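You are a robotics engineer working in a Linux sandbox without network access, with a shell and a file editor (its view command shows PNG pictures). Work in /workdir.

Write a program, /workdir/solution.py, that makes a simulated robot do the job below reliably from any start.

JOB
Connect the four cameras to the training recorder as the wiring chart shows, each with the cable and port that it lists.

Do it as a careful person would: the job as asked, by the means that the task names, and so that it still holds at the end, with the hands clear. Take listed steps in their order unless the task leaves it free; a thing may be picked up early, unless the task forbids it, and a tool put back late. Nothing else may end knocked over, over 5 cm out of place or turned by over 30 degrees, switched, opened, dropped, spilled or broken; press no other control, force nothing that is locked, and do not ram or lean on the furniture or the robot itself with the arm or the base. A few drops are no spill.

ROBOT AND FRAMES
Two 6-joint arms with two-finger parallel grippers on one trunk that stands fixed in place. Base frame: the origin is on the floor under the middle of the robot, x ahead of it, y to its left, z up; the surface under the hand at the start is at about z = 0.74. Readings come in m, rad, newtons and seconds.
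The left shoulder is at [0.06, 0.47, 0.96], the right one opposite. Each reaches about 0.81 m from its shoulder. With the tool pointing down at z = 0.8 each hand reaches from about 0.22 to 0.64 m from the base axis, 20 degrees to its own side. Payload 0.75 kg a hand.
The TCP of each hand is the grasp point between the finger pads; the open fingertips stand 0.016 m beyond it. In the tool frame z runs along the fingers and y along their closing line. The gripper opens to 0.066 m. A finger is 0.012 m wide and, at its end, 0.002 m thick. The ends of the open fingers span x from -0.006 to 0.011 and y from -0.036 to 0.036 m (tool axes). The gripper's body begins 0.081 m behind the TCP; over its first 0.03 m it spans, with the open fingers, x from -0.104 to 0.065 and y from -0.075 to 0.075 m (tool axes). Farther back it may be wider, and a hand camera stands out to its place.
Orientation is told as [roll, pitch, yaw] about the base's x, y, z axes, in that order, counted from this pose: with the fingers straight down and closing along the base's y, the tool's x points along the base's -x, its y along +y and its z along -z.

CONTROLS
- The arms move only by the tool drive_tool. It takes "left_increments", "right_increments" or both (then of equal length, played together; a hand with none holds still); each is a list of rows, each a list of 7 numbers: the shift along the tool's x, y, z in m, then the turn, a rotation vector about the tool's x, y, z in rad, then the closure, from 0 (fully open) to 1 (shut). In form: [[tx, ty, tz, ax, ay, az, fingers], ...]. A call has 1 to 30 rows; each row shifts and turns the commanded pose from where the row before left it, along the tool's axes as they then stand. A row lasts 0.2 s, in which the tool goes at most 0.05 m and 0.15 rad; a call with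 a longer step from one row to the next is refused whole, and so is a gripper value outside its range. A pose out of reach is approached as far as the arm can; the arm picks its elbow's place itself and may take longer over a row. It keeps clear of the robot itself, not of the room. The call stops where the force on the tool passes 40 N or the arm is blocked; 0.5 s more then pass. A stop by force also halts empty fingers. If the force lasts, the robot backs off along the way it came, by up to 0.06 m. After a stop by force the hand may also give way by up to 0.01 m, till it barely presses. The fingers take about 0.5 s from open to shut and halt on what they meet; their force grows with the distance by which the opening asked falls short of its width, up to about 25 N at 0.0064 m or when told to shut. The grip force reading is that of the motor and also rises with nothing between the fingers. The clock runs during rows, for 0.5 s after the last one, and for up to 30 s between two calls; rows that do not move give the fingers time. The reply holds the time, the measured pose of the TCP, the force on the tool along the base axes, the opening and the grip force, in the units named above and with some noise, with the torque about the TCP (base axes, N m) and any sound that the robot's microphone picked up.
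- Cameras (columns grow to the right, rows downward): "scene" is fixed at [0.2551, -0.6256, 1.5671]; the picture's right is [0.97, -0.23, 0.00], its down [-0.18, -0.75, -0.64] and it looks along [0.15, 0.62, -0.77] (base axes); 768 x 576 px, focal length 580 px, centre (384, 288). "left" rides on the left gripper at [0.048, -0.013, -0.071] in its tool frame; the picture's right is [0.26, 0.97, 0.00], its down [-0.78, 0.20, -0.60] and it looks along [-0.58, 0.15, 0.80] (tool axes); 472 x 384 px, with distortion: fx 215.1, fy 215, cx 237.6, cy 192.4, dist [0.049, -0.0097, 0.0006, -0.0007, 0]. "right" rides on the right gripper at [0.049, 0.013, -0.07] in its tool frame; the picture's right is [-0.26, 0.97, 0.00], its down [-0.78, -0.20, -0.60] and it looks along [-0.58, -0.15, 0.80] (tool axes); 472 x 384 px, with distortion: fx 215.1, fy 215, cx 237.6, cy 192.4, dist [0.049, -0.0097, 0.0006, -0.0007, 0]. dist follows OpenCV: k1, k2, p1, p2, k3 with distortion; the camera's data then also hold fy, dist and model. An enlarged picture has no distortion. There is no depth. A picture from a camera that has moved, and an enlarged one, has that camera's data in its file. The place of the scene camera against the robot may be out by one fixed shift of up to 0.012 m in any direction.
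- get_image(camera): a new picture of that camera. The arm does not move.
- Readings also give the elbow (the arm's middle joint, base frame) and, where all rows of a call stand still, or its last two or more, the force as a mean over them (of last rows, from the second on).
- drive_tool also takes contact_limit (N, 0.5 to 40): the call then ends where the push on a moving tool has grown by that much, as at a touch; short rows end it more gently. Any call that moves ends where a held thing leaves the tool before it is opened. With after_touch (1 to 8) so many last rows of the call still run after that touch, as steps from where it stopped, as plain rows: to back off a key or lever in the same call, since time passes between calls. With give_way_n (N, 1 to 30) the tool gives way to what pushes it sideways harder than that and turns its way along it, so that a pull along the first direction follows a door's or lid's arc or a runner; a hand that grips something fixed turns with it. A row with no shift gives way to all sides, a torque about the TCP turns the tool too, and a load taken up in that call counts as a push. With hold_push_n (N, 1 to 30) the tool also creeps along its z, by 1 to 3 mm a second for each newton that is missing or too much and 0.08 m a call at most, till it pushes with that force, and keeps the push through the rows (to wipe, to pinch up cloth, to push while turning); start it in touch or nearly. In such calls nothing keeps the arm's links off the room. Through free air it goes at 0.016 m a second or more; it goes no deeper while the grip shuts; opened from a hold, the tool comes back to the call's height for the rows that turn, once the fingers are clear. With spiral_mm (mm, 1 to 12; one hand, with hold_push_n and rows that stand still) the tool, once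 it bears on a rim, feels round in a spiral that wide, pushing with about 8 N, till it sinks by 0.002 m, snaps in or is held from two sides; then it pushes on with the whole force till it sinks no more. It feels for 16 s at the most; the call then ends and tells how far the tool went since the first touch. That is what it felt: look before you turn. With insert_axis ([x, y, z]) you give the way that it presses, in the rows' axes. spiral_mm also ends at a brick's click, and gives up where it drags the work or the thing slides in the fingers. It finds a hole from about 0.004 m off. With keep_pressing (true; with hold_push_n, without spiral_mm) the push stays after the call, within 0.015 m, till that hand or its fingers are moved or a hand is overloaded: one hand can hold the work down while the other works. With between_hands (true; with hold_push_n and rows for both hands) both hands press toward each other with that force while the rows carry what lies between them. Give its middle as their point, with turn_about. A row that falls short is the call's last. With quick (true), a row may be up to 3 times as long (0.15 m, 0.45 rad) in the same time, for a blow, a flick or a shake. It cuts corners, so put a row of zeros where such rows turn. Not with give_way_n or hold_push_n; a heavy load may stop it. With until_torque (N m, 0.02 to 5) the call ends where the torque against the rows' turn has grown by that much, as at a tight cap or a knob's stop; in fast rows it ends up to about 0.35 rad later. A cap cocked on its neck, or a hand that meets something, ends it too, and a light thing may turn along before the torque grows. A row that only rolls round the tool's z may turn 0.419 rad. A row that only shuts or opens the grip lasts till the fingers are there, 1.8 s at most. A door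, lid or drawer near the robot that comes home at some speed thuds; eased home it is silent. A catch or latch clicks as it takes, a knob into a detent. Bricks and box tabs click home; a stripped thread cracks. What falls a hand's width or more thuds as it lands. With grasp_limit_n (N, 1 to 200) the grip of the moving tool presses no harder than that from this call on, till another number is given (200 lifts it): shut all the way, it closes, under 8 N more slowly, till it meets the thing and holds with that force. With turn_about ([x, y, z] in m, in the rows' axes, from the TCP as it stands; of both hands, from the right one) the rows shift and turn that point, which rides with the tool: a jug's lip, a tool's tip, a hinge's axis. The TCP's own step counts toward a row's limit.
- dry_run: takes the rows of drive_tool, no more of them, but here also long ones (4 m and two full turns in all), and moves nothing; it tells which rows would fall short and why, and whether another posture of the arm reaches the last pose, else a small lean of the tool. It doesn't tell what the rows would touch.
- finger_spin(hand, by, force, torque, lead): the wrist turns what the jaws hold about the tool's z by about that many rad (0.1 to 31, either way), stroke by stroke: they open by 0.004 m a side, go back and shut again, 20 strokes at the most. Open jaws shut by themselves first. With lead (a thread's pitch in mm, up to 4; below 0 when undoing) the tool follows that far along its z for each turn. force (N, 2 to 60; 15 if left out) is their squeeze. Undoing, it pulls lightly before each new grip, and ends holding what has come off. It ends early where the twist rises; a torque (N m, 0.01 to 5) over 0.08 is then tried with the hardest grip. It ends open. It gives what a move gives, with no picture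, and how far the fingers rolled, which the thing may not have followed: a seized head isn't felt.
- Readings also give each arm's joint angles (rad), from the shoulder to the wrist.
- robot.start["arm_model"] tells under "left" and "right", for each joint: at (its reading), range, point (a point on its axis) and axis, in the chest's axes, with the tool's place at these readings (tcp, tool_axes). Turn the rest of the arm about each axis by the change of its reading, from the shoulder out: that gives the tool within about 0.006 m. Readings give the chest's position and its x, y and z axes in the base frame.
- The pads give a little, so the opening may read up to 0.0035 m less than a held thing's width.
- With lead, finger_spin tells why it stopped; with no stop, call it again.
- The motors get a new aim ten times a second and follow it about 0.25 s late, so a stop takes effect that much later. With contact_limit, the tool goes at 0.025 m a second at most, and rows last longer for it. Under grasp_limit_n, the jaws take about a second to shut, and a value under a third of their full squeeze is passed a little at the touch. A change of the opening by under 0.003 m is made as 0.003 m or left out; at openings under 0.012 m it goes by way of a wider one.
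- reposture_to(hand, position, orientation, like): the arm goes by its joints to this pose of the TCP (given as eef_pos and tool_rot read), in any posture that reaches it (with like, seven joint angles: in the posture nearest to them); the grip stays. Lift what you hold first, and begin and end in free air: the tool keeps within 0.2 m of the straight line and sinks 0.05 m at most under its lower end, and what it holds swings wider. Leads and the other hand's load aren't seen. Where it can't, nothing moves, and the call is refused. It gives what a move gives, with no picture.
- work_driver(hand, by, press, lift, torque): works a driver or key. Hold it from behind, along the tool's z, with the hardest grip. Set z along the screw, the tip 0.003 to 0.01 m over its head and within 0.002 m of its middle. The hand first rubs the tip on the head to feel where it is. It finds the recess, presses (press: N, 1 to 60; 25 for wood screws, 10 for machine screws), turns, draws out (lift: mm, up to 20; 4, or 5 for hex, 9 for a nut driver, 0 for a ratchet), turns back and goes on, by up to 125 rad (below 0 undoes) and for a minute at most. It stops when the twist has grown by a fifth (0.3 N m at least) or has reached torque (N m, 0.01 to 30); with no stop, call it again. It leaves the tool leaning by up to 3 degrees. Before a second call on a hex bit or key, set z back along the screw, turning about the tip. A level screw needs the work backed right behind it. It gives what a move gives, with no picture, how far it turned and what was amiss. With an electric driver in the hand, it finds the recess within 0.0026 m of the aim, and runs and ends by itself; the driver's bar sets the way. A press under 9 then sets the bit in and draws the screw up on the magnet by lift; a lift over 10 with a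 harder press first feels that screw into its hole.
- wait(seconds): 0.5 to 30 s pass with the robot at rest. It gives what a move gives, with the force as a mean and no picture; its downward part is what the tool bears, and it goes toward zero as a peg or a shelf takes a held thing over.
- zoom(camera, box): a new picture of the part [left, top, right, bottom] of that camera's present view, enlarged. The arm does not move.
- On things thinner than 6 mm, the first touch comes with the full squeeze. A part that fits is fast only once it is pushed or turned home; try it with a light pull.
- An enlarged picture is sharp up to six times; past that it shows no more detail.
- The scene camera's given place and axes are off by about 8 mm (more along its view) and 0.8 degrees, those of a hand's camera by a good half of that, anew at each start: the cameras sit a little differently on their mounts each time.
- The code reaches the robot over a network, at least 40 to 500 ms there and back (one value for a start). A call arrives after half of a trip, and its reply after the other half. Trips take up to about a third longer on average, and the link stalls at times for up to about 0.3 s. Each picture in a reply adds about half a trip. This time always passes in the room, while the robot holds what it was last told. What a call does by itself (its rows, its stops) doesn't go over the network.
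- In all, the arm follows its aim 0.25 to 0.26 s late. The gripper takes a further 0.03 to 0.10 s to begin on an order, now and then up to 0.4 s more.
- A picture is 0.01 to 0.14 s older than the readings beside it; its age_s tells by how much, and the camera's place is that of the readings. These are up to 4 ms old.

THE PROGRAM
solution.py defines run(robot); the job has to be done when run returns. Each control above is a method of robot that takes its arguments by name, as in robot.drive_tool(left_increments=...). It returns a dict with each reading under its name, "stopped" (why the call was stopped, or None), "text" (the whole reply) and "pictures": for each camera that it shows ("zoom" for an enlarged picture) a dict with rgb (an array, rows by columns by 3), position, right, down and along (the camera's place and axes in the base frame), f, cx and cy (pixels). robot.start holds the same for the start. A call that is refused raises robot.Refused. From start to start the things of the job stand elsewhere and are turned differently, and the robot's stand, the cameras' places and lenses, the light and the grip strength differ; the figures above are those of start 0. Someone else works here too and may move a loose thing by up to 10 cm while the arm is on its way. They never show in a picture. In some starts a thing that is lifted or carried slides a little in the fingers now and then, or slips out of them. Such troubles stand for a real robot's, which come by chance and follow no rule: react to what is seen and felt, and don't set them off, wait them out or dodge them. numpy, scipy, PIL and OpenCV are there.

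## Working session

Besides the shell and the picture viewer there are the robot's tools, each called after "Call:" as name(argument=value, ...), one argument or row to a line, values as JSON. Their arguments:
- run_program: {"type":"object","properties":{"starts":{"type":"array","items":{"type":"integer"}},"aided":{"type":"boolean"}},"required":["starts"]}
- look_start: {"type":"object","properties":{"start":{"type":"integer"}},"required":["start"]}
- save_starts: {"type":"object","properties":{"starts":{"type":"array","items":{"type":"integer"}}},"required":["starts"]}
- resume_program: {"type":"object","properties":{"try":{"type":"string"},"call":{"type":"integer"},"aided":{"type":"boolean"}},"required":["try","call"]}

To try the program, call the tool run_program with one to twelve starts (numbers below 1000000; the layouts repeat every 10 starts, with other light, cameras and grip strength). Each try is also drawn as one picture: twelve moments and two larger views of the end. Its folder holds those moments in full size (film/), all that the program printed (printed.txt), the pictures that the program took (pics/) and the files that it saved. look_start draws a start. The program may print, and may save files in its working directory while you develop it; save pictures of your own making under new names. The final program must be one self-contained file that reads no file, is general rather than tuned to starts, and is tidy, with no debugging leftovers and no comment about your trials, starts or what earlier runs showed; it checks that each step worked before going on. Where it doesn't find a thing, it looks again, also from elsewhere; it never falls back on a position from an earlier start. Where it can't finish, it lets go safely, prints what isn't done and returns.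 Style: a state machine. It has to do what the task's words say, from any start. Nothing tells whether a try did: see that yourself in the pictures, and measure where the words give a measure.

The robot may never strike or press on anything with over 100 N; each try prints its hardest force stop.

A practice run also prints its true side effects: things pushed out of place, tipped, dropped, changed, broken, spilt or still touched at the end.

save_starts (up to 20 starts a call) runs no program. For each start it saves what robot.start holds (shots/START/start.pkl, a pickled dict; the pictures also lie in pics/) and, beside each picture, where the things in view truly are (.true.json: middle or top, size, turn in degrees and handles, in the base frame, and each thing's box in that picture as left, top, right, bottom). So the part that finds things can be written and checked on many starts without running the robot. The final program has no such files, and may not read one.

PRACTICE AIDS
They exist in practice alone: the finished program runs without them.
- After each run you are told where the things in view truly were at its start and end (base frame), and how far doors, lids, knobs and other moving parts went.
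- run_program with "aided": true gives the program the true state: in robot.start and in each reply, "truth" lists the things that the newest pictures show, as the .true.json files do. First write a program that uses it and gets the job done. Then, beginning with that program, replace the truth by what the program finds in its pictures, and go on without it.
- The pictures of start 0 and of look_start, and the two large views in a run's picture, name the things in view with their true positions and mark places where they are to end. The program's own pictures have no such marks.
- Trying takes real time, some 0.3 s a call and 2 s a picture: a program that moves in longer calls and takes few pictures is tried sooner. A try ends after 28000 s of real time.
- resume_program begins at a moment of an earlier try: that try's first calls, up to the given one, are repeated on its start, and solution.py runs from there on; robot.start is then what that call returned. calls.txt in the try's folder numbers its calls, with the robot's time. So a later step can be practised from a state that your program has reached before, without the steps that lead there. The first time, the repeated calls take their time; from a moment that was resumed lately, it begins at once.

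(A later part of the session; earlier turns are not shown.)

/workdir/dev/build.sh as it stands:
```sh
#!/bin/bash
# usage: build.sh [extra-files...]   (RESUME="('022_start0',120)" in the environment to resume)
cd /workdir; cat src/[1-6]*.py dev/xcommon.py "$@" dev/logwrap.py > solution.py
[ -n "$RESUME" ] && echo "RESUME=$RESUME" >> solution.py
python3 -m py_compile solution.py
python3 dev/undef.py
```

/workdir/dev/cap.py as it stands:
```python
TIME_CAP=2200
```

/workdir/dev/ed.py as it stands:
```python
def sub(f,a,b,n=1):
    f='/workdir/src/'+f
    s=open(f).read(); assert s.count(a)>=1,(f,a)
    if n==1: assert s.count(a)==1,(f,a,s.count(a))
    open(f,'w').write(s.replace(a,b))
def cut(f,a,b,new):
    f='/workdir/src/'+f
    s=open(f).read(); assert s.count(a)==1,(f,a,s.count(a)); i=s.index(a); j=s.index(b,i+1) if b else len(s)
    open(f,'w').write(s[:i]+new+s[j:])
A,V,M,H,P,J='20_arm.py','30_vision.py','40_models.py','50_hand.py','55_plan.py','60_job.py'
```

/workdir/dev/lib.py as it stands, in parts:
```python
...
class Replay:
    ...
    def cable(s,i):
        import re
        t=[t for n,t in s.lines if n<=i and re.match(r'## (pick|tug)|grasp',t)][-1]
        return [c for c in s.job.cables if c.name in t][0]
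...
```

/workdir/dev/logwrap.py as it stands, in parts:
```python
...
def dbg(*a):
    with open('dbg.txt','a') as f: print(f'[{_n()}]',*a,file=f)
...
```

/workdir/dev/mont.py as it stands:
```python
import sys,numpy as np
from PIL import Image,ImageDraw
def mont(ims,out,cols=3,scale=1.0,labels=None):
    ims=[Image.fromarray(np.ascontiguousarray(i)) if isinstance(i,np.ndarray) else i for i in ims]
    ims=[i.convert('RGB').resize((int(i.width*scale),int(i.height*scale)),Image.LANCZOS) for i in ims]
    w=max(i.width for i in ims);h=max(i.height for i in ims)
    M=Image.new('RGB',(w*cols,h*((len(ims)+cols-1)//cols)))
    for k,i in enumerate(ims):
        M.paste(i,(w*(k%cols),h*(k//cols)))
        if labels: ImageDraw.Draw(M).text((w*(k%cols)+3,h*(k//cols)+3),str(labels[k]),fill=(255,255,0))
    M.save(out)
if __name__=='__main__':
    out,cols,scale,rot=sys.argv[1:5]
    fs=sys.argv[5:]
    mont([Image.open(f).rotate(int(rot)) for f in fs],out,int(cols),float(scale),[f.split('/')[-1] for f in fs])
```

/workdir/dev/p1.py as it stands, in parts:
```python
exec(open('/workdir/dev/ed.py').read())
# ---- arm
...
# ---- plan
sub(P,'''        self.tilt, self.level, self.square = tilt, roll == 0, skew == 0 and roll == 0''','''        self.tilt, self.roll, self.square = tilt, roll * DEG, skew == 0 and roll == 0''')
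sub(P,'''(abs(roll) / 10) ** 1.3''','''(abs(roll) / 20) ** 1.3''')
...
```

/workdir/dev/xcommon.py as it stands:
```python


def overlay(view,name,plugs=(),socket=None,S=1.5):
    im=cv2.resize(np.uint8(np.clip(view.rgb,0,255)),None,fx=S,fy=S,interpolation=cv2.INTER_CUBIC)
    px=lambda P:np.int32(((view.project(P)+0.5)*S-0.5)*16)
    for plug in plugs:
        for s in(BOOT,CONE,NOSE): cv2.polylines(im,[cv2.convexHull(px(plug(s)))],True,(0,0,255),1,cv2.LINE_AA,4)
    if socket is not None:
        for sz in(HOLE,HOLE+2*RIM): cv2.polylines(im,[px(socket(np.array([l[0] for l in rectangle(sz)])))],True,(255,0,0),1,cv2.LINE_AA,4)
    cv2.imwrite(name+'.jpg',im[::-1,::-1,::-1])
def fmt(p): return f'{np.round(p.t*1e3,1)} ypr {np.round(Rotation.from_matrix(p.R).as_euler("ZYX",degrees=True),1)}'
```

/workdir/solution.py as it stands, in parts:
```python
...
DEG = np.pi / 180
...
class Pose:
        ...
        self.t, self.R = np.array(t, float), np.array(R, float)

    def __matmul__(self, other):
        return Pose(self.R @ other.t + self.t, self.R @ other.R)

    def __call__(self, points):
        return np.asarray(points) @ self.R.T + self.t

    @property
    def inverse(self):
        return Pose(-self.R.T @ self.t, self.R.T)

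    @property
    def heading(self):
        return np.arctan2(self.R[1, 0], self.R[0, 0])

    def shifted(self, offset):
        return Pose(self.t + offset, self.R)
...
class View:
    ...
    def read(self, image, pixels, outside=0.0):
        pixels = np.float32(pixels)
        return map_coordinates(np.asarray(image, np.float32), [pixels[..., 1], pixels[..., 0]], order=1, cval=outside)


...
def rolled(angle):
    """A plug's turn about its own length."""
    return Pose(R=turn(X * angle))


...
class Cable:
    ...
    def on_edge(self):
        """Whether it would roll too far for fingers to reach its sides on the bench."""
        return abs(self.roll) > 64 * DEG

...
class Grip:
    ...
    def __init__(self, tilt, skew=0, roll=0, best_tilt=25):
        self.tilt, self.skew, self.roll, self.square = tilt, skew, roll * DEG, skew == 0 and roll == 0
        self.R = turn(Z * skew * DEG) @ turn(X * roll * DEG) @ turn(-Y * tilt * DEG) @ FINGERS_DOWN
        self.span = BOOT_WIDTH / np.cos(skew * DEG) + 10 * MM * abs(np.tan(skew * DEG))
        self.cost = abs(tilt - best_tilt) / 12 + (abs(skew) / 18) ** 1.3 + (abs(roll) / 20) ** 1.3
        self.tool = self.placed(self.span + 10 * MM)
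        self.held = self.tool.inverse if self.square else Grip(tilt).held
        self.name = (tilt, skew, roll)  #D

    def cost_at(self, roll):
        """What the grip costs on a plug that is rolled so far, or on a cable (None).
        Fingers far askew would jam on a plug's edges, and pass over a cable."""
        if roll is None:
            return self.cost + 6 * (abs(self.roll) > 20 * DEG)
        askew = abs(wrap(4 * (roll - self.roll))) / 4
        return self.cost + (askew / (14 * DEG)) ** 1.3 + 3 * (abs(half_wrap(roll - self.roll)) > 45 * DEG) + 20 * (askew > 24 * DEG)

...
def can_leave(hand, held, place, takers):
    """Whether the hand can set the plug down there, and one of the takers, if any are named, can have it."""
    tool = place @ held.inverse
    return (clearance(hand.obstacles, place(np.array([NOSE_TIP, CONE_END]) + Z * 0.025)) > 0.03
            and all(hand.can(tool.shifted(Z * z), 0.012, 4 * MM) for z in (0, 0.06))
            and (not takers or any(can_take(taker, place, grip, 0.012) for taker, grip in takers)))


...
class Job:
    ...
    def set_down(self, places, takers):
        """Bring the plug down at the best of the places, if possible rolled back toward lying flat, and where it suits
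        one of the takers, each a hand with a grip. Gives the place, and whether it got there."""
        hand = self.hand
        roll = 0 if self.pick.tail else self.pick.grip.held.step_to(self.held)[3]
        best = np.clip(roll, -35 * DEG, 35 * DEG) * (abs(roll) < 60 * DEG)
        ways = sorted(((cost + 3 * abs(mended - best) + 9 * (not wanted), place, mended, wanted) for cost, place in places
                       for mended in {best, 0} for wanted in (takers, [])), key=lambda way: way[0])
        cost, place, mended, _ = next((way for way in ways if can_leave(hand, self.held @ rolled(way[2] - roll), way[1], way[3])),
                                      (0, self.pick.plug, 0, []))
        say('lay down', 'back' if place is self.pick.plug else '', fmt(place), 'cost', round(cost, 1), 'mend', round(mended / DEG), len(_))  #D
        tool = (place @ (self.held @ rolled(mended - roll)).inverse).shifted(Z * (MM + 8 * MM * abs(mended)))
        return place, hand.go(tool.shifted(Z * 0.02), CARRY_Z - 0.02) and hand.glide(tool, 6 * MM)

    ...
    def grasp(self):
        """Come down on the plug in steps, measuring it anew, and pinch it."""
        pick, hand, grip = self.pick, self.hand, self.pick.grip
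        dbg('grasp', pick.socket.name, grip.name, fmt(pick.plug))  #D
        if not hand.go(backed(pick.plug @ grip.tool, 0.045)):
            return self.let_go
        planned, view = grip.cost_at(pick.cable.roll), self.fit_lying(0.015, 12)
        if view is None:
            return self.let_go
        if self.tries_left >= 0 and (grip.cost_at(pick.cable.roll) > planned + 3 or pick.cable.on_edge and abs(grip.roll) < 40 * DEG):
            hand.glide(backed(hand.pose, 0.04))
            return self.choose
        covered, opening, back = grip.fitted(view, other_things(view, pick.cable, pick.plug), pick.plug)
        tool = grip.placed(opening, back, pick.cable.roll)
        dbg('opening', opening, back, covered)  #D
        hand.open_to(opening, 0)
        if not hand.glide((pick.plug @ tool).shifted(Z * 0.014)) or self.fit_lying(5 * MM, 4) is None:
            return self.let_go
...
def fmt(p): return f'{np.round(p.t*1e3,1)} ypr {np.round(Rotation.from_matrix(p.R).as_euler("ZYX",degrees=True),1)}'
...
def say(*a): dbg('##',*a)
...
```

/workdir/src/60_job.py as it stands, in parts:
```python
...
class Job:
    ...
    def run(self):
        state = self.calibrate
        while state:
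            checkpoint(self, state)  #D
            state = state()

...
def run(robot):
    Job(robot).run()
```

```bash
cd /workdir && cat > /tmp/e.py <<'EOF'
exec(open('/workdir/dev/ed.py').read())
sub(P,"self.tilt, self.skew, self.roll, self.square = tilt, skew, roll * DEG","self.tilt, self.roll, self.square = tilt, roll * DEG")
cut(H,"    @property\n    def on_edge(self):","    @property\n    def seats","")
sub(J,"if self.tries_left >= 0 and (grip.cost_at(pick.cable.roll) > planned + 3 or pick.cable.on_edge and abs(grip.roll) < 40 * DEG):","if self.tries_left >= 0 and grip.cost_at(pick.cable.roll) > planned + 3:")
sub(J,"""        ways = sorted(((cost + 3 * abs(mended - best) + 9 * (not wanted), place, mended, wanted) for cost, place in places
                       for mended in {best, 0} for wanted in (takers, [])), key=lambda way: way[0])
        cost, place, mended, _ = next((way for way in ways if can_leave(hand, self.held @ rolled(way[2] - roll), way[1], way[3])),
                                      (0, self.pick.plug, 0, []))
        say('lay down', 'back' if place is self.pick.plug else '', fmt(place), 'cost', round(cost, 1), 'mend', round(mended / DEG), len(_))  #D
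""","""        ways = sorted(((cost + 3 * abs(mended - best) + 9 * (not wanted), place, mended, wanted) for cost, place in places
                       for mended in {best, 0} for wanted in (takers, [])), key=lambda way: way[0])
        place, mended = next(((place, mended) for _, place, mended, wanted in ways
                              if can_leave(hand, self.held @ rolled(mended - roll), place, wanted)), (self.pick.plug, 0))
        say('lay down', 'back' if place is self.pick.plug else '', fmt(place), 'mend', round(mended / DEG))  #D
""")
EOF
python3 /tmp/e.py; grep -n "\.skew" src/*.py; dev/build.sh dev/cap.py; tail -3 solution.py; cp -r src dev/src_b050
```

```text
                checkpoint(job,state); state=state()
        else: _run(r)
    finally: _pk.dump((r.start,r.log,r.snaps),open('log.pkl','wb'))
```

Call:
run_program(
  starts=[140,141,142,143,144,145,146,147,148,149,153,159],
)

```text
start 140: the program ran to its end; ended at 771 s after 530 calls; force stops 0; side effects: none; picture: runs/050_start140/film.png
truly, at the start (base frame, m): red network cable middle [0.344, 0.314, 0.743]; red plug middle [0.255, 0.158, 0.745], turned 163.0 degrees; red plug middle [0.3, 0.13, 0.745], turned 163.0 degrees; green network cable middle [0.372, -0.231, 0.743]; green plug middle [0.349, -0.048, 0.745], turned -2.0 degrees; green plug middle [0.397, -0.049, 0.745], turned -2.0 degrees; orange network cable middle [0.412, 0.3, 0.745]; orange plug middle [0.391, 0.109, 0.745], turned 179.0 degrees; orange plug middle [0.431, 0.128, 0.745], turned 174.0 degrees; purple network cable middle [0.288, -0.235, 0.743]; purple plug middle [0.254, -0.055, 0.745], turned 4.0 degrees; purple plug middle [0.302, -0.051, 0.745], turned 4.0 degrees
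truly, at the end (base frame, m): red network cable middle [0.304, 0.132, 0.756]; red plug middle [0.457, -0.058, 0.772], turned -91.0 degrees; red plug middle [0.457, 0.33, 0.772], turned -89.0 degrees; green network cable middle [0.279, 0.11, 0.752]; green plug middle [0.457, 0.195, 0.772], turned -89.0 degrees; green plug middle [0.457, 0.014, 0.772], turned -91.0 degrees; orange network cable middle [0.28, -0.175, 0.752]; orange plug middle [0.457, -0.275, 0.772], turned -91.0 degrees; orange plug middle [0.457, -0.094, 0.772], turned -90.0 degrees; purple network cable middle [0.303, -0.217, 0.752]; purple plug middle [0.457, -0.022, 0.772], turned -90.0 degrees; purple plug middle [0.457, -0.41, 0.772], turned -91.0 degrees

start 141: the program ran to its end; ended at 1592 s after 961 calls; force stops 1, the hardest at 40 N; side effects: none; picture: runs/050_start141/film.png
truly, at the start (base frame, m): red network cable middle [0.252, 0.33, 0.743]; red plug middle [0.213, 0.15, 0.745], turned 175.0 degrees; red plug middle [0.26, 0.146, 0.745], turned 175.0 degrees; green network cable middle [0.324, -0.177, 0.744]; green plug middle [0.292, 0.003, 0.745], turned 5.0 degrees; green plug middle [0.34, 0.008, 0.745], turned 2.0 degrees; orange network cable middle [0.307, 0.268, 0.743]; orange plug middle [0.305, 0.084, 0.745], turned -146.0 degrees; orange plug middle [0.345, 0.11, 0.745], turned -146.0 degrees; purple network cable middle [0.266, -0.307, 0.744]; purple plug middle [0.208, -0.122, 0.745], turned 12.0 degrees; purple plug middle [0.242, -0.141, 0.745], turned 23.0 degrees
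truly, at the end (base frame, m): red network cable middle [0.304, 0.187, 0.752]; red plug middle [0.457, -0.007, 0.772], turned -92.0 degrees; red plug middle [0.457, 0.38, 0.772], turned -89.0 degrees; green network cable middle [0.362, 0.045, 0.753]; green plug middle [0.457, 0.244, 0.772], turned -88.0 degrees; green plug middle [0.457, 0.063, 0.772], turned -88.0 degrees; orange network cable middle [0.327, -0.064, 0.756]; orange plug middle [0.456, -0.224, 0.772], turned -92.0 degrees; orange plug middle [0.457, -0.045, 0.772], turned -88.0 degrees; purple network cable middle [0.375, -0.108, 0.759]; purple plug middle [0.457, 0.028, 0.772], turned 90.0 degrees; purple plug middle [0.457, -0.359, 0.772], turned -92.0 degrees; teal t-shirt middle [0.321, -0.736, 0.786], its own corners (two of the hem, then the upper outer ends) [[0.364, -0.638, 0.742], [0.345, -0.67, 0.741], [0.281, -0.64, 0.771], [0.296, -0.64, 0.744]], the middle of its top edge [0.3, -0.795, 0.819], 12% lying open

start 142: the program ran to its end; ended at 1161 s after 598 calls; force stops 0; side effects: none; picture: runs/050_start142/film.png
truly, at the start (base frame, m): red network cable middle [0.287, 0.318, 0.743]; red plug middle [0.202, 0.155, 0.745], turned 160.0 degrees; red plug middle [0.247, 0.139, 0.745], turned 160.0 degrees; green network cable middle [0.392, -0.261, 0.745]; green plug middle [0.335, -0.089, 0.745], turned 15.0 degrees; green plug middle [0.381, -0.077, 0.745], turned 15.0 degrees; orange network cable middle [0.422, 0.315, 0.745]; orange plug middle [0.409, 0.171, 0.753], turned 142.0 degrees; orange plug middle [0.411, 0.126, 0.746], turned 153.0 degrees; purple network cable middle [0.323, -0.303, 0.743]; purple plug middle [0.206, -0.161, 0.745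], turned 32.0 degrees; purple plug middle [0.246, -0.135, 0.745], turned 32.0 degrees
truly, at the end (base frame, m): red network cable middle [0.305, 0.189, 0.754]; red plug middle [0.457, -0.008, 0.772], turned -92.0 degrees; red plug middle [0.457, 0.38, 0.772], turned -89.0 degrees; green network cable middle [0.305, 0.131, 0.754]; green plug middle [0.457, 0.245, 0.772], turned -90.0 degrees; green plug middle [0.457, 0.064, 0.772], turned -90.0 degrees; orange network cable middle [0.435, -0.172, 0.762]; orange plug middle [0.457, -0.225, 0.772], turned -90.0 degrees; orange plug middle [0.457, -0.044, 0.772], turned -90.0 degrees; purple network cable middle [0.311, -0.136, 0.753]; purple plug middle [0.457, 0.028, 0.772], turned -91.0 degrees; purple plug middle [0.457, -0.36, 0.772], turned -91.0 degrees

start 143: the program ran to its end; ended at 2235 s after 1322 calls; force stops 1, the hardest at 62 N; side effects: none; picture: runs/050_start143/film.png
truly, at the start (base frame, m): red network cable middle [0.259, 0.229, 0.744]; red plug middle [0.221, 0.047, 0.745], turned 176.0 degrees; red plug middle [0.269, 0.046, 0.745], turned 177.0 degrees; green network cable middle [0.324, -0.207, 0.744]; green plug middle [0.359, -0.03, 0.745], turned -15.0 degrees; green plug middle [0.395, -0.035, 0.745], turned -19.0 degrees; orange network cable middle [0.335, 0.279, 0.744]; orange plug middle [0.394, 0.105, 0.745], turned -156.0 degrees; orange plug middle [0.437, 0.125, 0.745], turned -153.0 degrees; purple network cable middle [0.236, -0.256, 0.744]; purple plug middle [0.196, -0.071, 0.745], turned 8.0 degrees; purple plug middle [0.241, -0.078, 0.745], turned 7.0 degrees
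truly, at the end (base frame, m): red network cable middle [0.362, 0.184, 0.751]; red plug middle [0.452, 0.259, 0.751], turned -14.0 degrees; red plug middle [0.457, 0.379, 0.772], turned -88.0 degrees; green network cable middle [0.307, 0.084, 0.751]; green plug middle [0.457, 0.244, 0.772], turned -88.0 degrees; green plug middle [0.457, 0.064, 0.772], turned -89.0 degrees; orange network cable middle [0.32, -0.083, 0.755]; orange plug middle [0.457, -0.224, 0.772], turned -92.0 degrees; orange plug middle [0.196, -0.184, 0.753], turned 142.0 degrees; purple network cable middle [0.28, -0.215, 0.748]; purple plug middle [0.42, -0.031, 0.746], turned -55.0 degrees; purple plug middle [0.457, -0.36, 0.772], turned -91.0 degrees
Not done: the purple cable's recorder port is not connected.
Not done: the orange cable's recorder port is not connected.
Not done: the red cable's recorder port is not connected.

start 144: the program ran to its end; ended at 1262 s after 737 calls; force stops 7, the hardest at 51 N; side effects: none; picture: runs/050_start144/film.png
truly, at the start (base frame, m): red network cable middle [0.334, 0.234, 0.743]; red plug middle [0.247, 0.072, 0.745], turned 160.0 degrees; red plug middle [0.292, 0.055, 0.745], turned 160.0 degrees; green network cable middle [0.375, -0.237, 0.744]; green plug middle [0.406, -0.057, 0.745], turned -16.0 degrees; green plug middle [0.454, -0.069, 0.745], turned -18.0 degrees; orange network cable middle [0.483, 0.288, 0.805]; orange plug middle [0.391, 0.163, 0.746], turned 162.0 degrees; orange plug middle [0.436, 0.148, 0.746], turned 161.0 degrees; purple network cable middle [0.281, -0.269, 0.744]; purple plug middle [0.239, -0.085, 0.745], turned 7.0 degrees; purple plug middle [0.283, -0.091, 0.745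], turned 5.0 degrees
truly, at the end (base frame, m): red network cable middle [0.304, 0.236, 0.754]; red plug middle [0.457, 0.042, 0.772], turned -90.0 degrees; red plug middle [0.457, 0.43, 0.772], turned -89.0 degrees; green network cable middle [0.37, 0.099, 0.76]; green plug middle [0.457, 0.294, 0.772], turned -88.0 degrees; green plug middle [0.457, 0.114, 0.772], turned -89.0 degrees; orange network cable middle [0.337, 0.004, 0.759]; orange plug middle [0.456, -0.174, 0.772], turned -92.0 degrees; orange plug middle [0.457, 0.006, 0.772], turned -90.0 degrees; purple network cable middle [0.338, -0.098, 0.752]; purple plug middle [0.457, 0.078, 0.772], turned -90.0 degrees; purple plug middle [0.457, -0.309, 0.772], turned -92.0 degrees; teal t-shirt middle [0.321, -0.686, 0.786], its own corners (two of the hem, then the upper outer ends) [[0.364, -0.588, 0.742], [0.345, -0.62, 0.741], [0.281, -0.59, 0.771], [0.296, -0.59, 0.744]], the middle of its top edge [0.3, -0.745, 0.819], 12% lying open

start 145: the program ran to its end; ended at 807 s after 504 calls; force stops 2, the hardest at 40 N; side effects: none; picture: runs/050_start145/film.png
truly, at the start (base frame, m): red network cable middle [0.364, 0.34, 0.743]; red plug middle [0.297, 0.169, 0.745], turned 166.0 degrees; red plug middle [0.343, 0.158, 0.745], turned 166.0 degrees; green network cable middle [0.456, -0.222, 0.743]; green plug middle [0.439, -0.038, 0.745], turned -3.0 degrees; green plug middle [0.487, -0.041, 0.745], turned -3.0 degrees; orange network cable middle [0.447, 0.273, 0.743]; orange plug middle [0.401, 0.095, 0.745], turned 173.0 degrees; orange plug middle [0.448, 0.089, 0.745], turned 173.0 degrees; purple network cable middle [0.325, -0.27, 0.743];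 purple plug middle [0.35, -0.088, 0.745], turned -15.0 degrees; purple plug middle [0.397, -0.101, 0.745], turned -16.0 degrees
truly, at the end (base frame, m): red network cable middle [0.353, 0.186, 0.755]; red plug middle [0.507, -0.008, 0.772], turned -91.0 degrees; red plug middle [0.507, 0.38, 0.772], turned -90.0 degrees; green network cable middle [0.331, 0.15, 0.754]; green plug middle [0.507, 0.245, 0.772], turned -90.0 degrees; green plug middle [0.507, 0.064, 0.772], turned -90.0 degrees; orange network cable middle [0.329, -0.131, 0.753]; orange plug middle [0.507, -0.224, 0.772], turned -91.0 degrees; orange plug middle [0.507, -0.044, 0.772], turned -90.0 degrees; purple network cable middle [0.354, -0.167, 0.753]; purple plug middle [0.507, 0.028, 0.772], turned -90.0 degrees; purple plug middle [0.507, -0.359, 0.772], turned -91.0 degrees

start 146: the program ran to its end; ended at 1488 s after 749 calls; force stops 4, the hardest at 47 N; side effects: none; picture: runs/050_start146/film.png
truly, at the start (base frame, m): red network cable middle [0.382, 0.337, 0.743]; red plug middle [0.28, 0.184, 0.745], turned 154.0 degrees; red plug middle [0.323, 0.163, 0.745], turned 154.0 degrees; green network cable middle [0.448, -0.232, 0.743]; green plug middle [0.385, -0.072, 0.745], turned 33.0 degrees; green plug middle [0.425, -0.046, 0.745], turned 33.0 degrees; orange network cable middle [0.317, 0.252, 0.746]; orange plug middle [0.392, 0.085, 0.745], turned -147.0 degrees; orange plug middle [0.432, 0.111, 0.745], turned -147.0 degrees; purple network cable middle [0.271, -0.175, 0.743]; purple plug middle [0.306, 0.006, 0.745], turned -18.0 degrees; purple plug middle [0.351, -0.009, 0.745], turned -18.0 degrees
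truly, at the end (base frame, m): red network cable middle [0.439, 0.134, 0.763]; red plug middle [0.507, 0.379, 0.772], turned -88.0 degrees; red plug middle [0.507, -0.008, 0.772], turned -89.0 degrees; green network cable middle [0.332, 0.161, 0.75]; green plug middle [0.507, 0.244, 0.772], turned -88.0 degrees; green plug middle [0.507, 0.064, 0.772], turned -90.0 degrees; orange network cable middle [0.402, -0.033, 0.765]; orange plug middle [0.507, -0.043, 0.772], turned 88.0 degrees; orange plug middle [0.507, -0.224, 0.772], turned -92.0 degrees; purple network cable middle [0.368, -0.128, 0.753]; purple plug middle [0.507, 0.028, 0.771], turned -92.0 degrees; purple plug middle [0.507, -0.359, 0.772], turned -92.0 degrees

start 147: the program ran to its end; ended at 968 s after 516 calls; force stops 0; side effects: none; picture: runs/050_start147/film.png
truly, at the start (base frame, m): red network cable middle [0.272, 0.256, 0.743]; red plug middle [0.222, 0.079, 0.745], turned 172.0 degrees; red plug middle [0.27, 0.072, 0.745], turned 172.0 degrees; green network cable middle [0.429, -0.196, 0.743]; green plug middle [0.393, -0.043, 0.745], turned 38.0 degrees; green plug middle [0.431, -0.013, 0.745], turned 38.0 degrees; orange network cable middle [0.412, 0.297, 0.744]; orange plug middle [0.38, 0.119, 0.745], turned 175.0 degrees; orange plug middle [0.428, 0.115, 0.745], turned 175.0 degrees; purple network cable middle [0.259, -0.359, 0.743]; purple plug middle [0.232, -0.177, 0.745], turned 1.0 degrees; purple plug middle [0.28, -0.176, 0.745], turned 1.0 degrees
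truly, at the end (base frame, m): red network cable middle [0.303, 0.188, 0.755]; red plug middle [0.457, 0.38, 0.772], turned -89.0 degrees; green network cable middle [0.293, 0.178, 0.753]; green plug middle [0.457, 0.245, 0.772], turned -89.0 degrees; green plug middle [0.457, 0.064, 0.772], turned -92.0 degrees; orange network cable middle [0.284, -0.117, 0.75]; orange plug middle [0.457, -0.225, 0.772], turned -90.0 degrees; orange plug middle [0.457, -0.044, 0.772], turned -90.0 degrees; purple network cable middle [0.304, -0.166, 0.753]; purple plug middle [0.457, 0.028, 0.772], turned -90.0 degrees; purple plug middle [0.457, -0.36, 0.772], turned -91.0 degrees; teal t-shirt middle [0.321, -0.736, 0.786], its own corners (two of the hem, then the upper outer ends) [[0.364, -0.638, 0.742], [0.345, -0.67, 0.741], [0.281, -0.64, 0.771], [0.296, -0.64, 0.744]], the middle of its top edge [0.3, -0.795, 0.819], 12% lying open

start 148: the program ran to its end; ended at 691 s after 462 calls; force stops 0; side effects: none; picture: runs/050_start148/film.png
truly, at the start (base frame, m): red network cable middle [0.294, 0.218, 0.743]; red plug middle [0.194, 0.064, 0.745], turned 155.0 degrees; red plug middle [0.237, 0.043, 0.745], turned 155.0 degrees; green network cable middle [0.336, -0.179, 0.743]; green plug middle [0.314, 0.004, 0.745], turned -1.0 degrees; green plug middle [0.362, 0.003, 0.745], turned -1.0 degrees; orange network cable middle [0.419, 0.376, 0.744]; orange plug middle [0.373, 0.203, 0.745], turned 164.0 degrees; orange plug middle [0.419, 0.189, 0.745], turned 164.0 degrees; purple network cable middle [0.249, -0.245, 0.743]; purple plug middle [0.253, -0.061, 0.745], turned -9.0 degrees; purple plug middle [0.3, -0.068, 0.745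], turned -9.0 degrees
truly, at the end (base frame, m): red network cable middle [0.303, 0.188, 0.754]; red plug middle [0.456, -0.008, 0.772], turned -91.0 degrees; red plug middle [0.457, 0.38, 0.772], turned -90.0 degrees; green network cable middle [0.279, 0.151, 0.755]; green plug middle [0.457, 0.245, 0.772], turned -89.0 degrees; green plug middle [0.457, 0.064, 0.772], turned -90.0 degrees; orange network cable middle [0.279, -0.131, 0.752]; orange plug middle [0.457, -0.225, 0.772], turned -91.0 degrees; orange plug middle [0.456, -0.044, 0.772], turned -90.0 degrees; purple network cable middle [0.303, -0.168, 0.753]; purple plug middle [0.457, 0.028, 0.772], turned -90.0 degrees; purple plug middle [0.457, -0.36, 0.772], turned -91.0 degrees

start 149: the program ran to its end; ended at 2252 s after 1173 calls; force stops 3, the hardest at 40 N; side effects: none; picture: runs/050_start149/film.png
truly, at the start (base frame, m): red network cable middle [0.222, 0.334, 0.744]; red plug middle [0.184, 0.15, 0.745], turned 177.0 degrees; red plug middle [0.227, 0.156, 0.745], turned 173.0 degrees; green network cable middle [0.388, -0.323, 0.743]; green plug middle [0.375, -0.149, 0.745], turned 12.0 degrees; green plug middle [0.422, -0.139, 0.745], turned 12.0 degrees; orange network cable middle [0.32, 0.281, 0.744]; orange plug middle [0.38, 0.107, 0.745], turned -156.0 degrees; orange plug middle [0.422, 0.128, 0.745], turned -152.0 degrees; purple network cable middle [0.282, -0.201, 0.743]; purple plug middle [0.291, -0.017, 0.745], turned -10.0 degrees; purple plug middle [0.338, -0.026, 0.745], turned -10.0 degrees
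truly, at the end (base frame, m): red network cable middle [0.367, 0.157, 0.763]; red plug middle [0.457, -0.008, 0.772], turned 91.0 degrees; red plug middle [0.457, 0.38, 0.772], turned -88.0 degrees; green network cable middle [0.335, 0.116, 0.756]; green plug middle [0.456, 0.245, 0.772], turned -88.0 degrees; green plug middle [0.456, 0.064, 0.772], turned -89.0 degrees; orange network cable middle [0.371, -0.02, 0.766]; orange plug middle [0.457, -0.044, 0.772], turned -90.0 degrees; orange plug middle [0.457, -0.224, 0.772], turned -92.0 degrees; purple network cable middle [0.304, -0.159, 0.757]; purple plug middle [0.457, 0.028, 0.772], turned -89.0 degrees; purple plug middle [0.457, -0.359, 0.772], turned -91.0 degrees

start 153: the program ran to its end; ended at 1740 s after 1110 calls; force stops 0; side effects: none; picture: runs/050_start153/film.png
truly, at the start (base frame, m): red network cable middle [0.259, 0.229, 0.744]; red plug middle [0.221, 0.047, 0.745], turned 176.0 degrees; red plug middle [0.269, 0.046, 0.745], turned 177.0 degrees; green network cable middle [0.324, -0.207, 0.744]; green plug middle [0.359, -0.03, 0.745], turned -15.0 degrees; green plug middle [0.395, -0.035, 0.745], turned -19.0 degrees; orange network cable middle [0.335, 0.279, 0.744]; orange plug middle [0.394, 0.105, 0.745], turned -156.0 degrees; orange plug middle [0.437, 0.125, 0.745], turned -153.0 degrees; purple network cable middle [0.236, -0.256, 0.744]; purple plug middle [0.196, -0.071, 0.745], turned 8.0 degrees; purple plug middle [0.241, -0.078, 0.745], turned 7.0 degrees
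truly, at the end (base frame, m): red network cable middle [0.394, 0.125, 0.787]; red plug middle [0.457, -0.009, 0.772], turned -88.0 degrees; red plug middle [0.457, 0.379, 0.772], turned -88.0 degrees; green network cable middle [0.338, 0.081, 0.775]; green plug middle [0.457, 0.244, 0.772], turned -88.0 degrees; green plug middle [0.457, 0.065, 0.772], turned -92.0 degrees; orange network cable middle [0.396, -0.055, 0.8]; orange plug middle [0.457, -0.224, 0.772], turned -92.0 degrees; orange plug middle [0.457, -0.044, 0.772], turned 91.0 degrees; purple network cable middle [0.32, -0.166, 0.754]; purple plug middle [0.456, 0.028, 0.772], turned -89.0 degrees; purple plug middle [0.457, -0.359, 0.772], turned -92.0 degrees; teal t-shirt middle [0.321, -0.736, 0.786], its own corners (two of the hem, then the upper outer ends) [[0.364, -0.638, 0.742], [0.345, -0.67, 0.741], [0.281, -0.64, 0.771], [0.296, -0.64, 0.744]], the middle of its top edge [0.3, -0.795, 0.819], 12% lying open

start 159: the program ran to its end; ended at 1552 s after 934 calls; force stops 2, the hardest at 56 N; side effects: none; picture: runs/050_start159/film.png
truly, at the start (base frame, m): red network cable middle [0.222, 0.334, 0.744]; red plug middle [0.184, 0.15, 0.745], turned 177.0 degrees; red plug middle [0.227, 0.155, 0.745], turned 173.0 degrees; green network cable middle [0.388, -0.323, 0.743]; green plug middle [0.375, -0.149, 0.745], turned 12.0 degrees; green plug middle [0.422, -0.139, 0.745], turned 12.0 degrees; orange network cable middle [0.32, 0.281, 0.744]; orange plug middle [0.38, 0.107, 0.745], turned -156.0 degrees; orange plug middle [0.422, 0.128, 0.745], turned -152.0 degrees; purple network cable middle [0.282, -0.201, 0.743]; purple plug middle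 [0.291, -0.017, 0.745], turned -10.0 degrees; purple plug middle [0.338, -0.026, 0.745], turned -10.0 degrees
truly, at the end (base frame, m): red network cable middle [0.366, 0.162, 0.774]; red plug middle [0.457, -0.008, 0.772], turned 89.0 degrees; red plug middle [0.456, 0.379, 0.772], turned -88.0 degrees; green network cable middle [0.282, 0.181, 0.752]; green plug middle [0.457, 0.245, 0.772], turned -90.0 degrees; green plug middle [0.457, 0.065, 0.772], turned -92.0 degrees; orange network cable middle [0.362, -0.014, 0.757]; orange plug middle [0.456, -0.224, 0.772], turned -92.0 degrees; orange plug middle [0.457, -0.044, 0.772], turned -89.0 degrees; purple network cable middle [0.303, -0.166, 0.751]; purple plug middle [0.457, 0.027, 0.772], turned -88.0 degrees; purple plug middle [0.457, -0.36, 0.772], turned -91.0 degrees; teal t-shirt middle [0.321, -0.736, 0.786], its own corners (two of the hem, then the upper outer ends) [[0.364, -0.638, 0.742], [0.345, -0.67, 0.741], [0.281, -0.64, 0.771], [0.296, -0.64, 0.744]], the middle of its top edge [0.3, -0.795, 0.819], 12% lying open
```

```bash
cd /workdir && python3 dev/brief.py 050_start147 && python3 dev/brief.py 050_start143 && ls -la runs/050_start143 | head -12
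```

```text
== 050_start147
62 Rc L (21,0,0) d21 [.263 .063] -100 g l e HOME
98 Pc R (21,0,0) d21 [.275 -.167] 92 g l e HOME
133 Gc R (17,0,0) r [.383 -.03 ] 128 g l >(33.10.9.)
156 Gc L (21,-15,0) d21 [.326 .086] 112 g l e HOME
192 Oc L (21,0,0) r [.374 .107] -92 g l >(39.-10.-75.)
215 Oc R (21,0,0) d21 [.388 -.098] -80 g l e HOME
252 Gp L (25,0,0) d25 [.431 .006] -4 g l
276 Op R (25,0,0) d25 [.439 .028] 4 g l e HOME
313 Gp L (25,0,0) d25 [.438 .012] 4 g l e HOME
349 Pp R (40,30,9) d40 [.241 -.214] 76 g l e not home [1.2 7. 5.2] e HOME
404 Rp L (40,-30,0) d40 [.249 .167] -68 g !stop !short !short l !short RG >(299.4194.-82.) !short !short !short
432 Rp L (40,-15,0) d40 [.249 .154] -88
435 tug Rp L 1 (8,0,-12) [.255 .157] -84. w.0038 >(27.8.-9.)
456 Rp L (32,0,0) d32 [.278 .081] -80 g l e HOME INSPECT
== 050_start143
61 Pc R (21,0,9) d21 [.242 -.069] 96 g l e HOME
99 Rc L (21,0,0) d21 [.274 .038] -92 g l e HOME
137 Gc R (25,0,0) r [.354 -.048] 72 g l >(39.10.75.)
161 Gc L (25,-30,-9) d25 [.389 -.018] 64 g l e HOME
197 Oc L (25,0,0) r [.377 .152] -80 g l >(39.-10.-75.)
221 Oc R (25,42,9) d25 [.383 .009] -84 g l e HOME
264 Gp L (25,-30,0) d25 [.459 .12 ] 48 g l e HOME
301 Op L (21,42,9) r [.462 .138] -80 g l !stop >(39.-8.-75.)
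324 Op L (21,30,9) r [.461 .139] -68 g l RG >(387.4141.2-71.5) g
354 tug Op L 3 (25,0,12) [.457 .206] -64. !stop w.0158
377 tug Op L 5 (25,0,12) [.457 .205] -36. w.0035 >(31.-6.-9.)
403 tug Op L 7 (8,0,12) [.457 .061] -36. w.0004
425 Op L (40,0,0) d40 [.4 .602] -128
451 tug Op L 1 (8,0,0) [.392 .184] 48. w.0031 >(39.10.3.)
475 tug Op L 9 (8,0,0) [.459 .029] -24. w.0033 >(41.-16.-75.)
496 Op R (-5,-30,0) d25 [.436 -.068] -144
499 Op R (17,0,17) d17 [.436 -.062] -83
526 Op R (21,30,17) d21 [.437 -.06 ] -108
529 Op R (-5,0,9) d25 [.429 -.064] -164
533 Op R (17,15,9) d17 [.436 -.063] -86
560 Op R (21,30,17) d21 [.437 -.061] -108
563 Op R (-5,0,9) d25 [.429 -.065] -160
567 Op R (17,15,9) d17 [.436 -.063] -88
594 Op R (21,30,17) d21 [.437 -.061] -108 g l
618 tug Op L 18 (8,0,0) [.464 -.046] -16. w.0033 >(33.-14.-9.)
638 tug Op L 15 (8,0,0) [.463 -.04 ] -28. w.004 >(43.-6.-45.)
676 tug Op L 12 (8,0,0) [.49 -.033] -56. w.0026 >(31.-22.-9.)
700 Op R (25,0,0) d25 [.373 -.145] 4
703 Op R (21,0,-9) d21 [.35 -.142] -117
706 Op R (25,0,9) d25 [.356 -.14 ] -73
732 Op R (25,0,9) d25 [.373 -.12 ] 32
735 Op R (25,0,9) d25 [.361 -.142] -92
738 tug Op R 3 (8,0,0) [.354 -.143] -10.
764 tug Op R 1 (8,0,0) [.254 .023] 112. w.0033 >(35..75.)
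787 tug Op R 1 (8,0,0) [.377 -.124] -116.
815 tug Op R 1 (8,0,0) [.4 -.091] -88.
840 Op L (17,0,-44) d40 [.394 .601] -128 !short !route !route !route !route
858 tug Op L 3 (8,0,0) [.281 .622] 164.
884 tug Op L 7 (8,0,0) [.41 -.103] -6. w.0
918 tug Op L 3 (8,0,0) [.343 .066] 4. w.004 >(41.2..)
939 Op L (25,0,35) r [.39 -.127] -148
942 Op L (25,0,26) r [.354 -.103] -104
946 Op R (17,-15,9) d17 [.394 -.126] 177 g
976 Op R (17,15,0) d17 [.389 -.116] -128 g
1005 Op R (17,15,0) d17 [.389 -.119] -124 g
1034 Op R (17,15,0) d17 [.389 -.116] -128 g
1063 Op R (17,15,0) d17 [.39 -.116] -128 g
1092 tug Op R 5 (8,0,12) [.407 -.095] -52.
1117 tug Op L 1 (8,0,0) [.532 .651] -6.
1143 tug Op L 1 (8,0,0) [.357 .07 ] 4. w.0018 >(37.14.3.)
1165 Op R (8,0,35) d25 [.373 -.076] -128
1169 Op R (-5,0,-26) d25 [.373 -.07 ] -112 g l RG >(375.2-129.4-82.) l RG >(374.6-128.9-82.) l >(37.-28.-45.)
1209 Op R (25,0,-26) d25 [.243 -.168] -140 g
1220 tug Op R 3 (8,0,0) [.243 -.168] -14.
1230 tug Op R 5 (8,0,0) [.243 -.168] -136. w.0
1267 tug Op R 1 (8,0,0) [.253 -.153] -14. w.0
1304 tug Op R 5 (8,0,0) [.35 .067] 10. w.0033 >(29.6.12.)
total 168088
drwxr-xr-x  5 agent agent      4096 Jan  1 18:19 .
drwxr-xr-x 94 agent agent      4096 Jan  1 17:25 ..
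-rw-r--r--  1 agent agent     28582 Jan  1  1970 calls.txt
-rw-r--r--  1 agent agent     62181 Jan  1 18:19 dbg.txt
drwxr-xr-x  2 agent agent      4096 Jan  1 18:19 film
-rw-r--r--  1 agent agent   1277626 Jan  1  1970 film.png
-rw-r--r--  1 agent agent 170548951 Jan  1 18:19 log.pkl
drwxr-xr-x  2 agent agent     36864 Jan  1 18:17 pics
-rw-r--r--  1 agent agent       180 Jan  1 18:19 printed.txt
-rw-r--r--  1 agent agent    106542 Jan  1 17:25 solution.py
drwxr-xr-x  2 agent agent     20480 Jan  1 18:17 v
```

View /workdir/runs/050_start147/film.png

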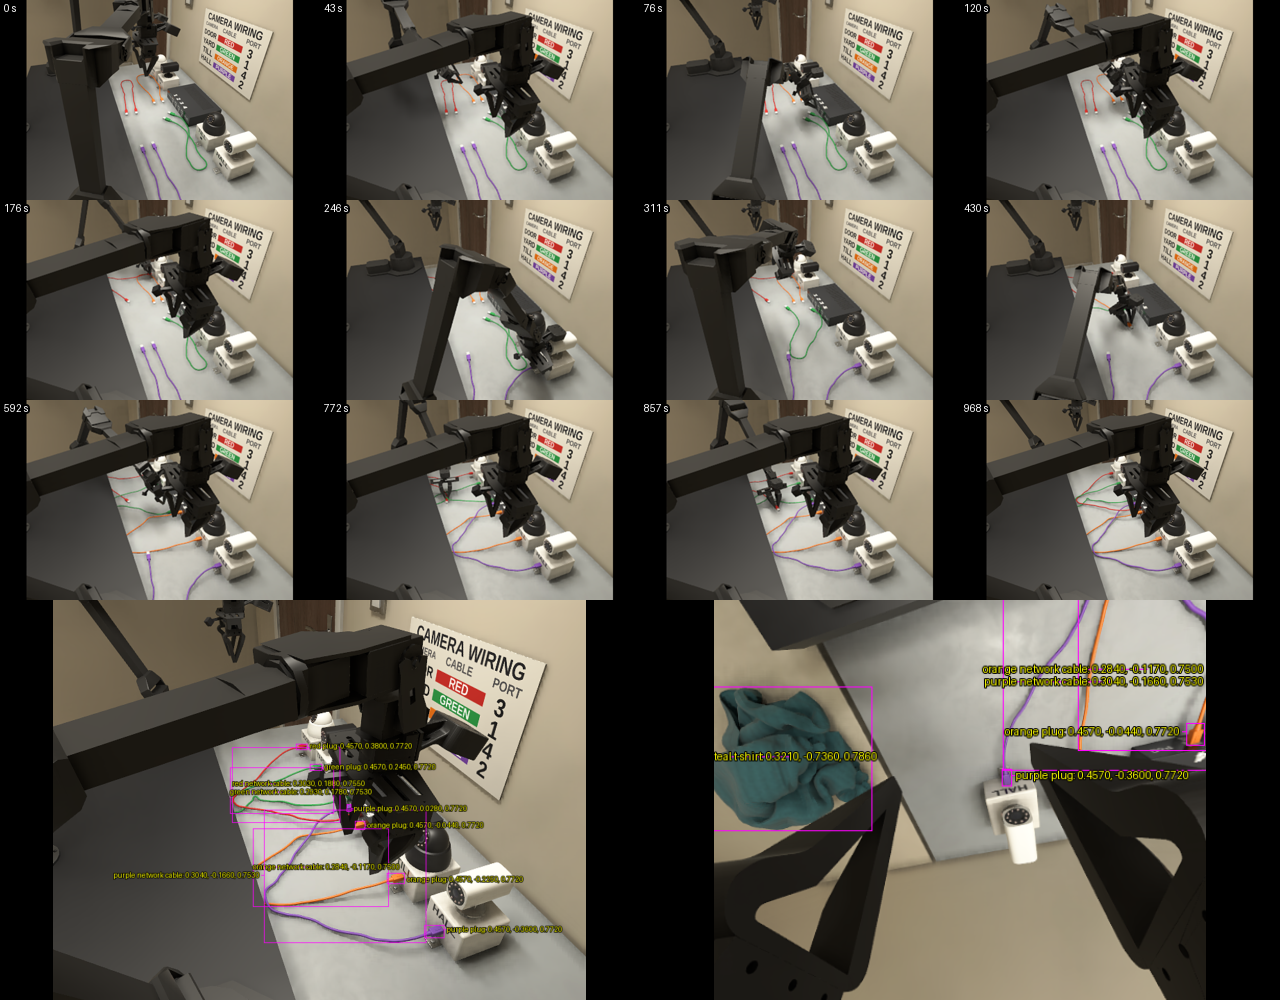

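```bash
cd /workdir && cat dev/pics.sh; grep shows runs/050_start147/dbg.txt | tail -9; dev/pics.sh 050_start147 480 600 inspect 3 0.6 6
```

```text
#!/bin/bash
# usage: pics.sh RUN lo hi [regex] [cols] [scale] [max]
cd /workdir; d=$(ls -d runs/$1* | head -1)
python3 dev/mont.py /tmp/m.png ${5:-4} ${6:-0.45} 0 $(ls $d/v/* | awk -F'/' -v a=$2 -v b=$3 '{split($4,x,"_"); if (x[1]+0>=a && x[1]+0<=b) print}' | grep -E "${4:-.}" | head -${7:-12})
[498] shows the purple cable's camera 0.94 2106
[501] shows the orange cable's camera 1.0 3236
[504] shows the orange cable's recorder port 0.99 3342
[504] shows the red cable's recorder port 0.97 4111
[508] shows the green cable's recorder port 0.96 3448
[508] shows the purple cable's recorder port 0.98 3575
[511] shows the green cable's camera 0.96 3760
[514] shows the red cable's camera 1.0 2708
```

View /tmp/m.png

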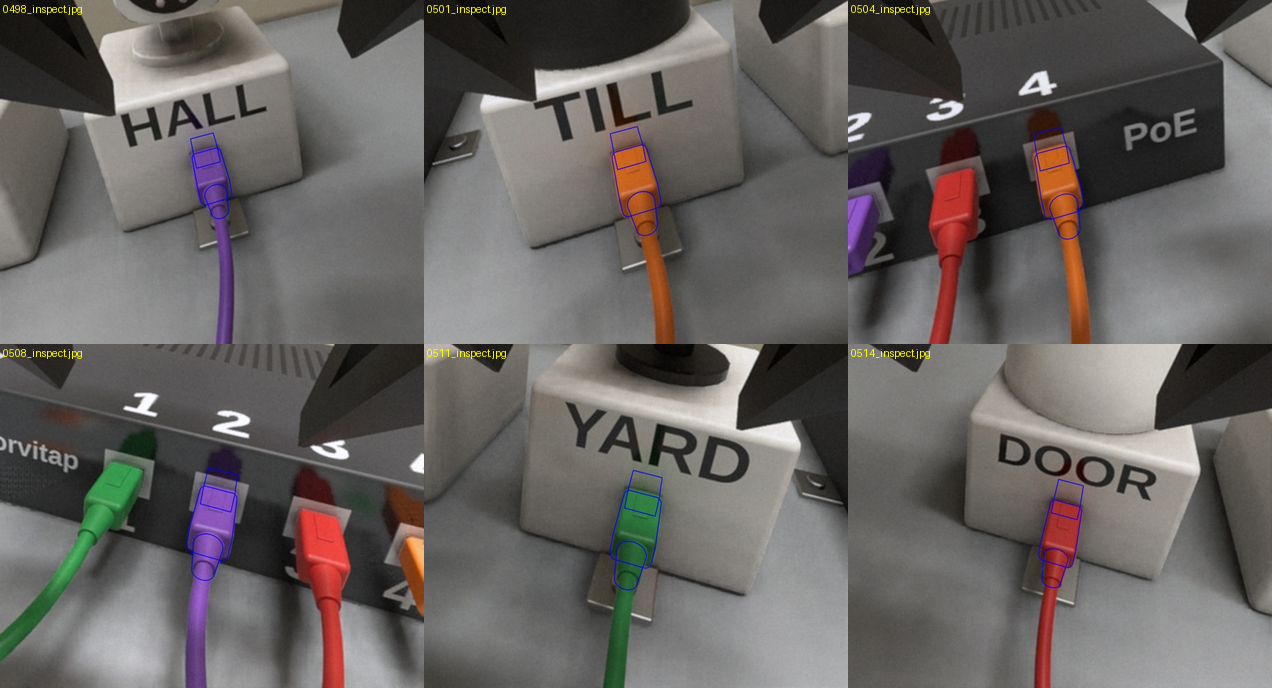

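```bash
cd /workdir && for s in 141 146 149; do grep -h "shows.*recorder" runs/050_start$s/dbg.txt | tail -4 | cut -c1-60 | tr '\n' ';'; echo; done; python3 - <<'EOF'
import glob,re,subprocess
fs=[]
for s in (141,146,149):
    d=f'/workdir/runs/050_start{s}'
    ns=sorted({int(l[1:l.index(']')]) for l in open(d+'/dbg.txt') if 'shows' in l and 'recorder' in l})[-2:]
    fs+=[f'{d}/v/{n:04d}_inspect.jpg' for n in ns]
subprocess.run(['python3','dev/mont.py','/tmp/m.png','3','0.7','0']+fs)
EOF
```

```text
[949] shows the orange cable's recorder port 0.97 4252;[949] shows the red cable's recorder port 0.95 5269;[953] shows the purple cable's recorder port 0.98 4768;[953] shows the green cable's recorder port 0.96 4714;
[737] shows the orange cable's recorder port 1.0 4802;[737] shows the red cable's recorder port 0.92 6268;[741] shows the green cable's recorder port 0.97 4018;[741] shows the purple cable's recorder port 0.97 4102;
```

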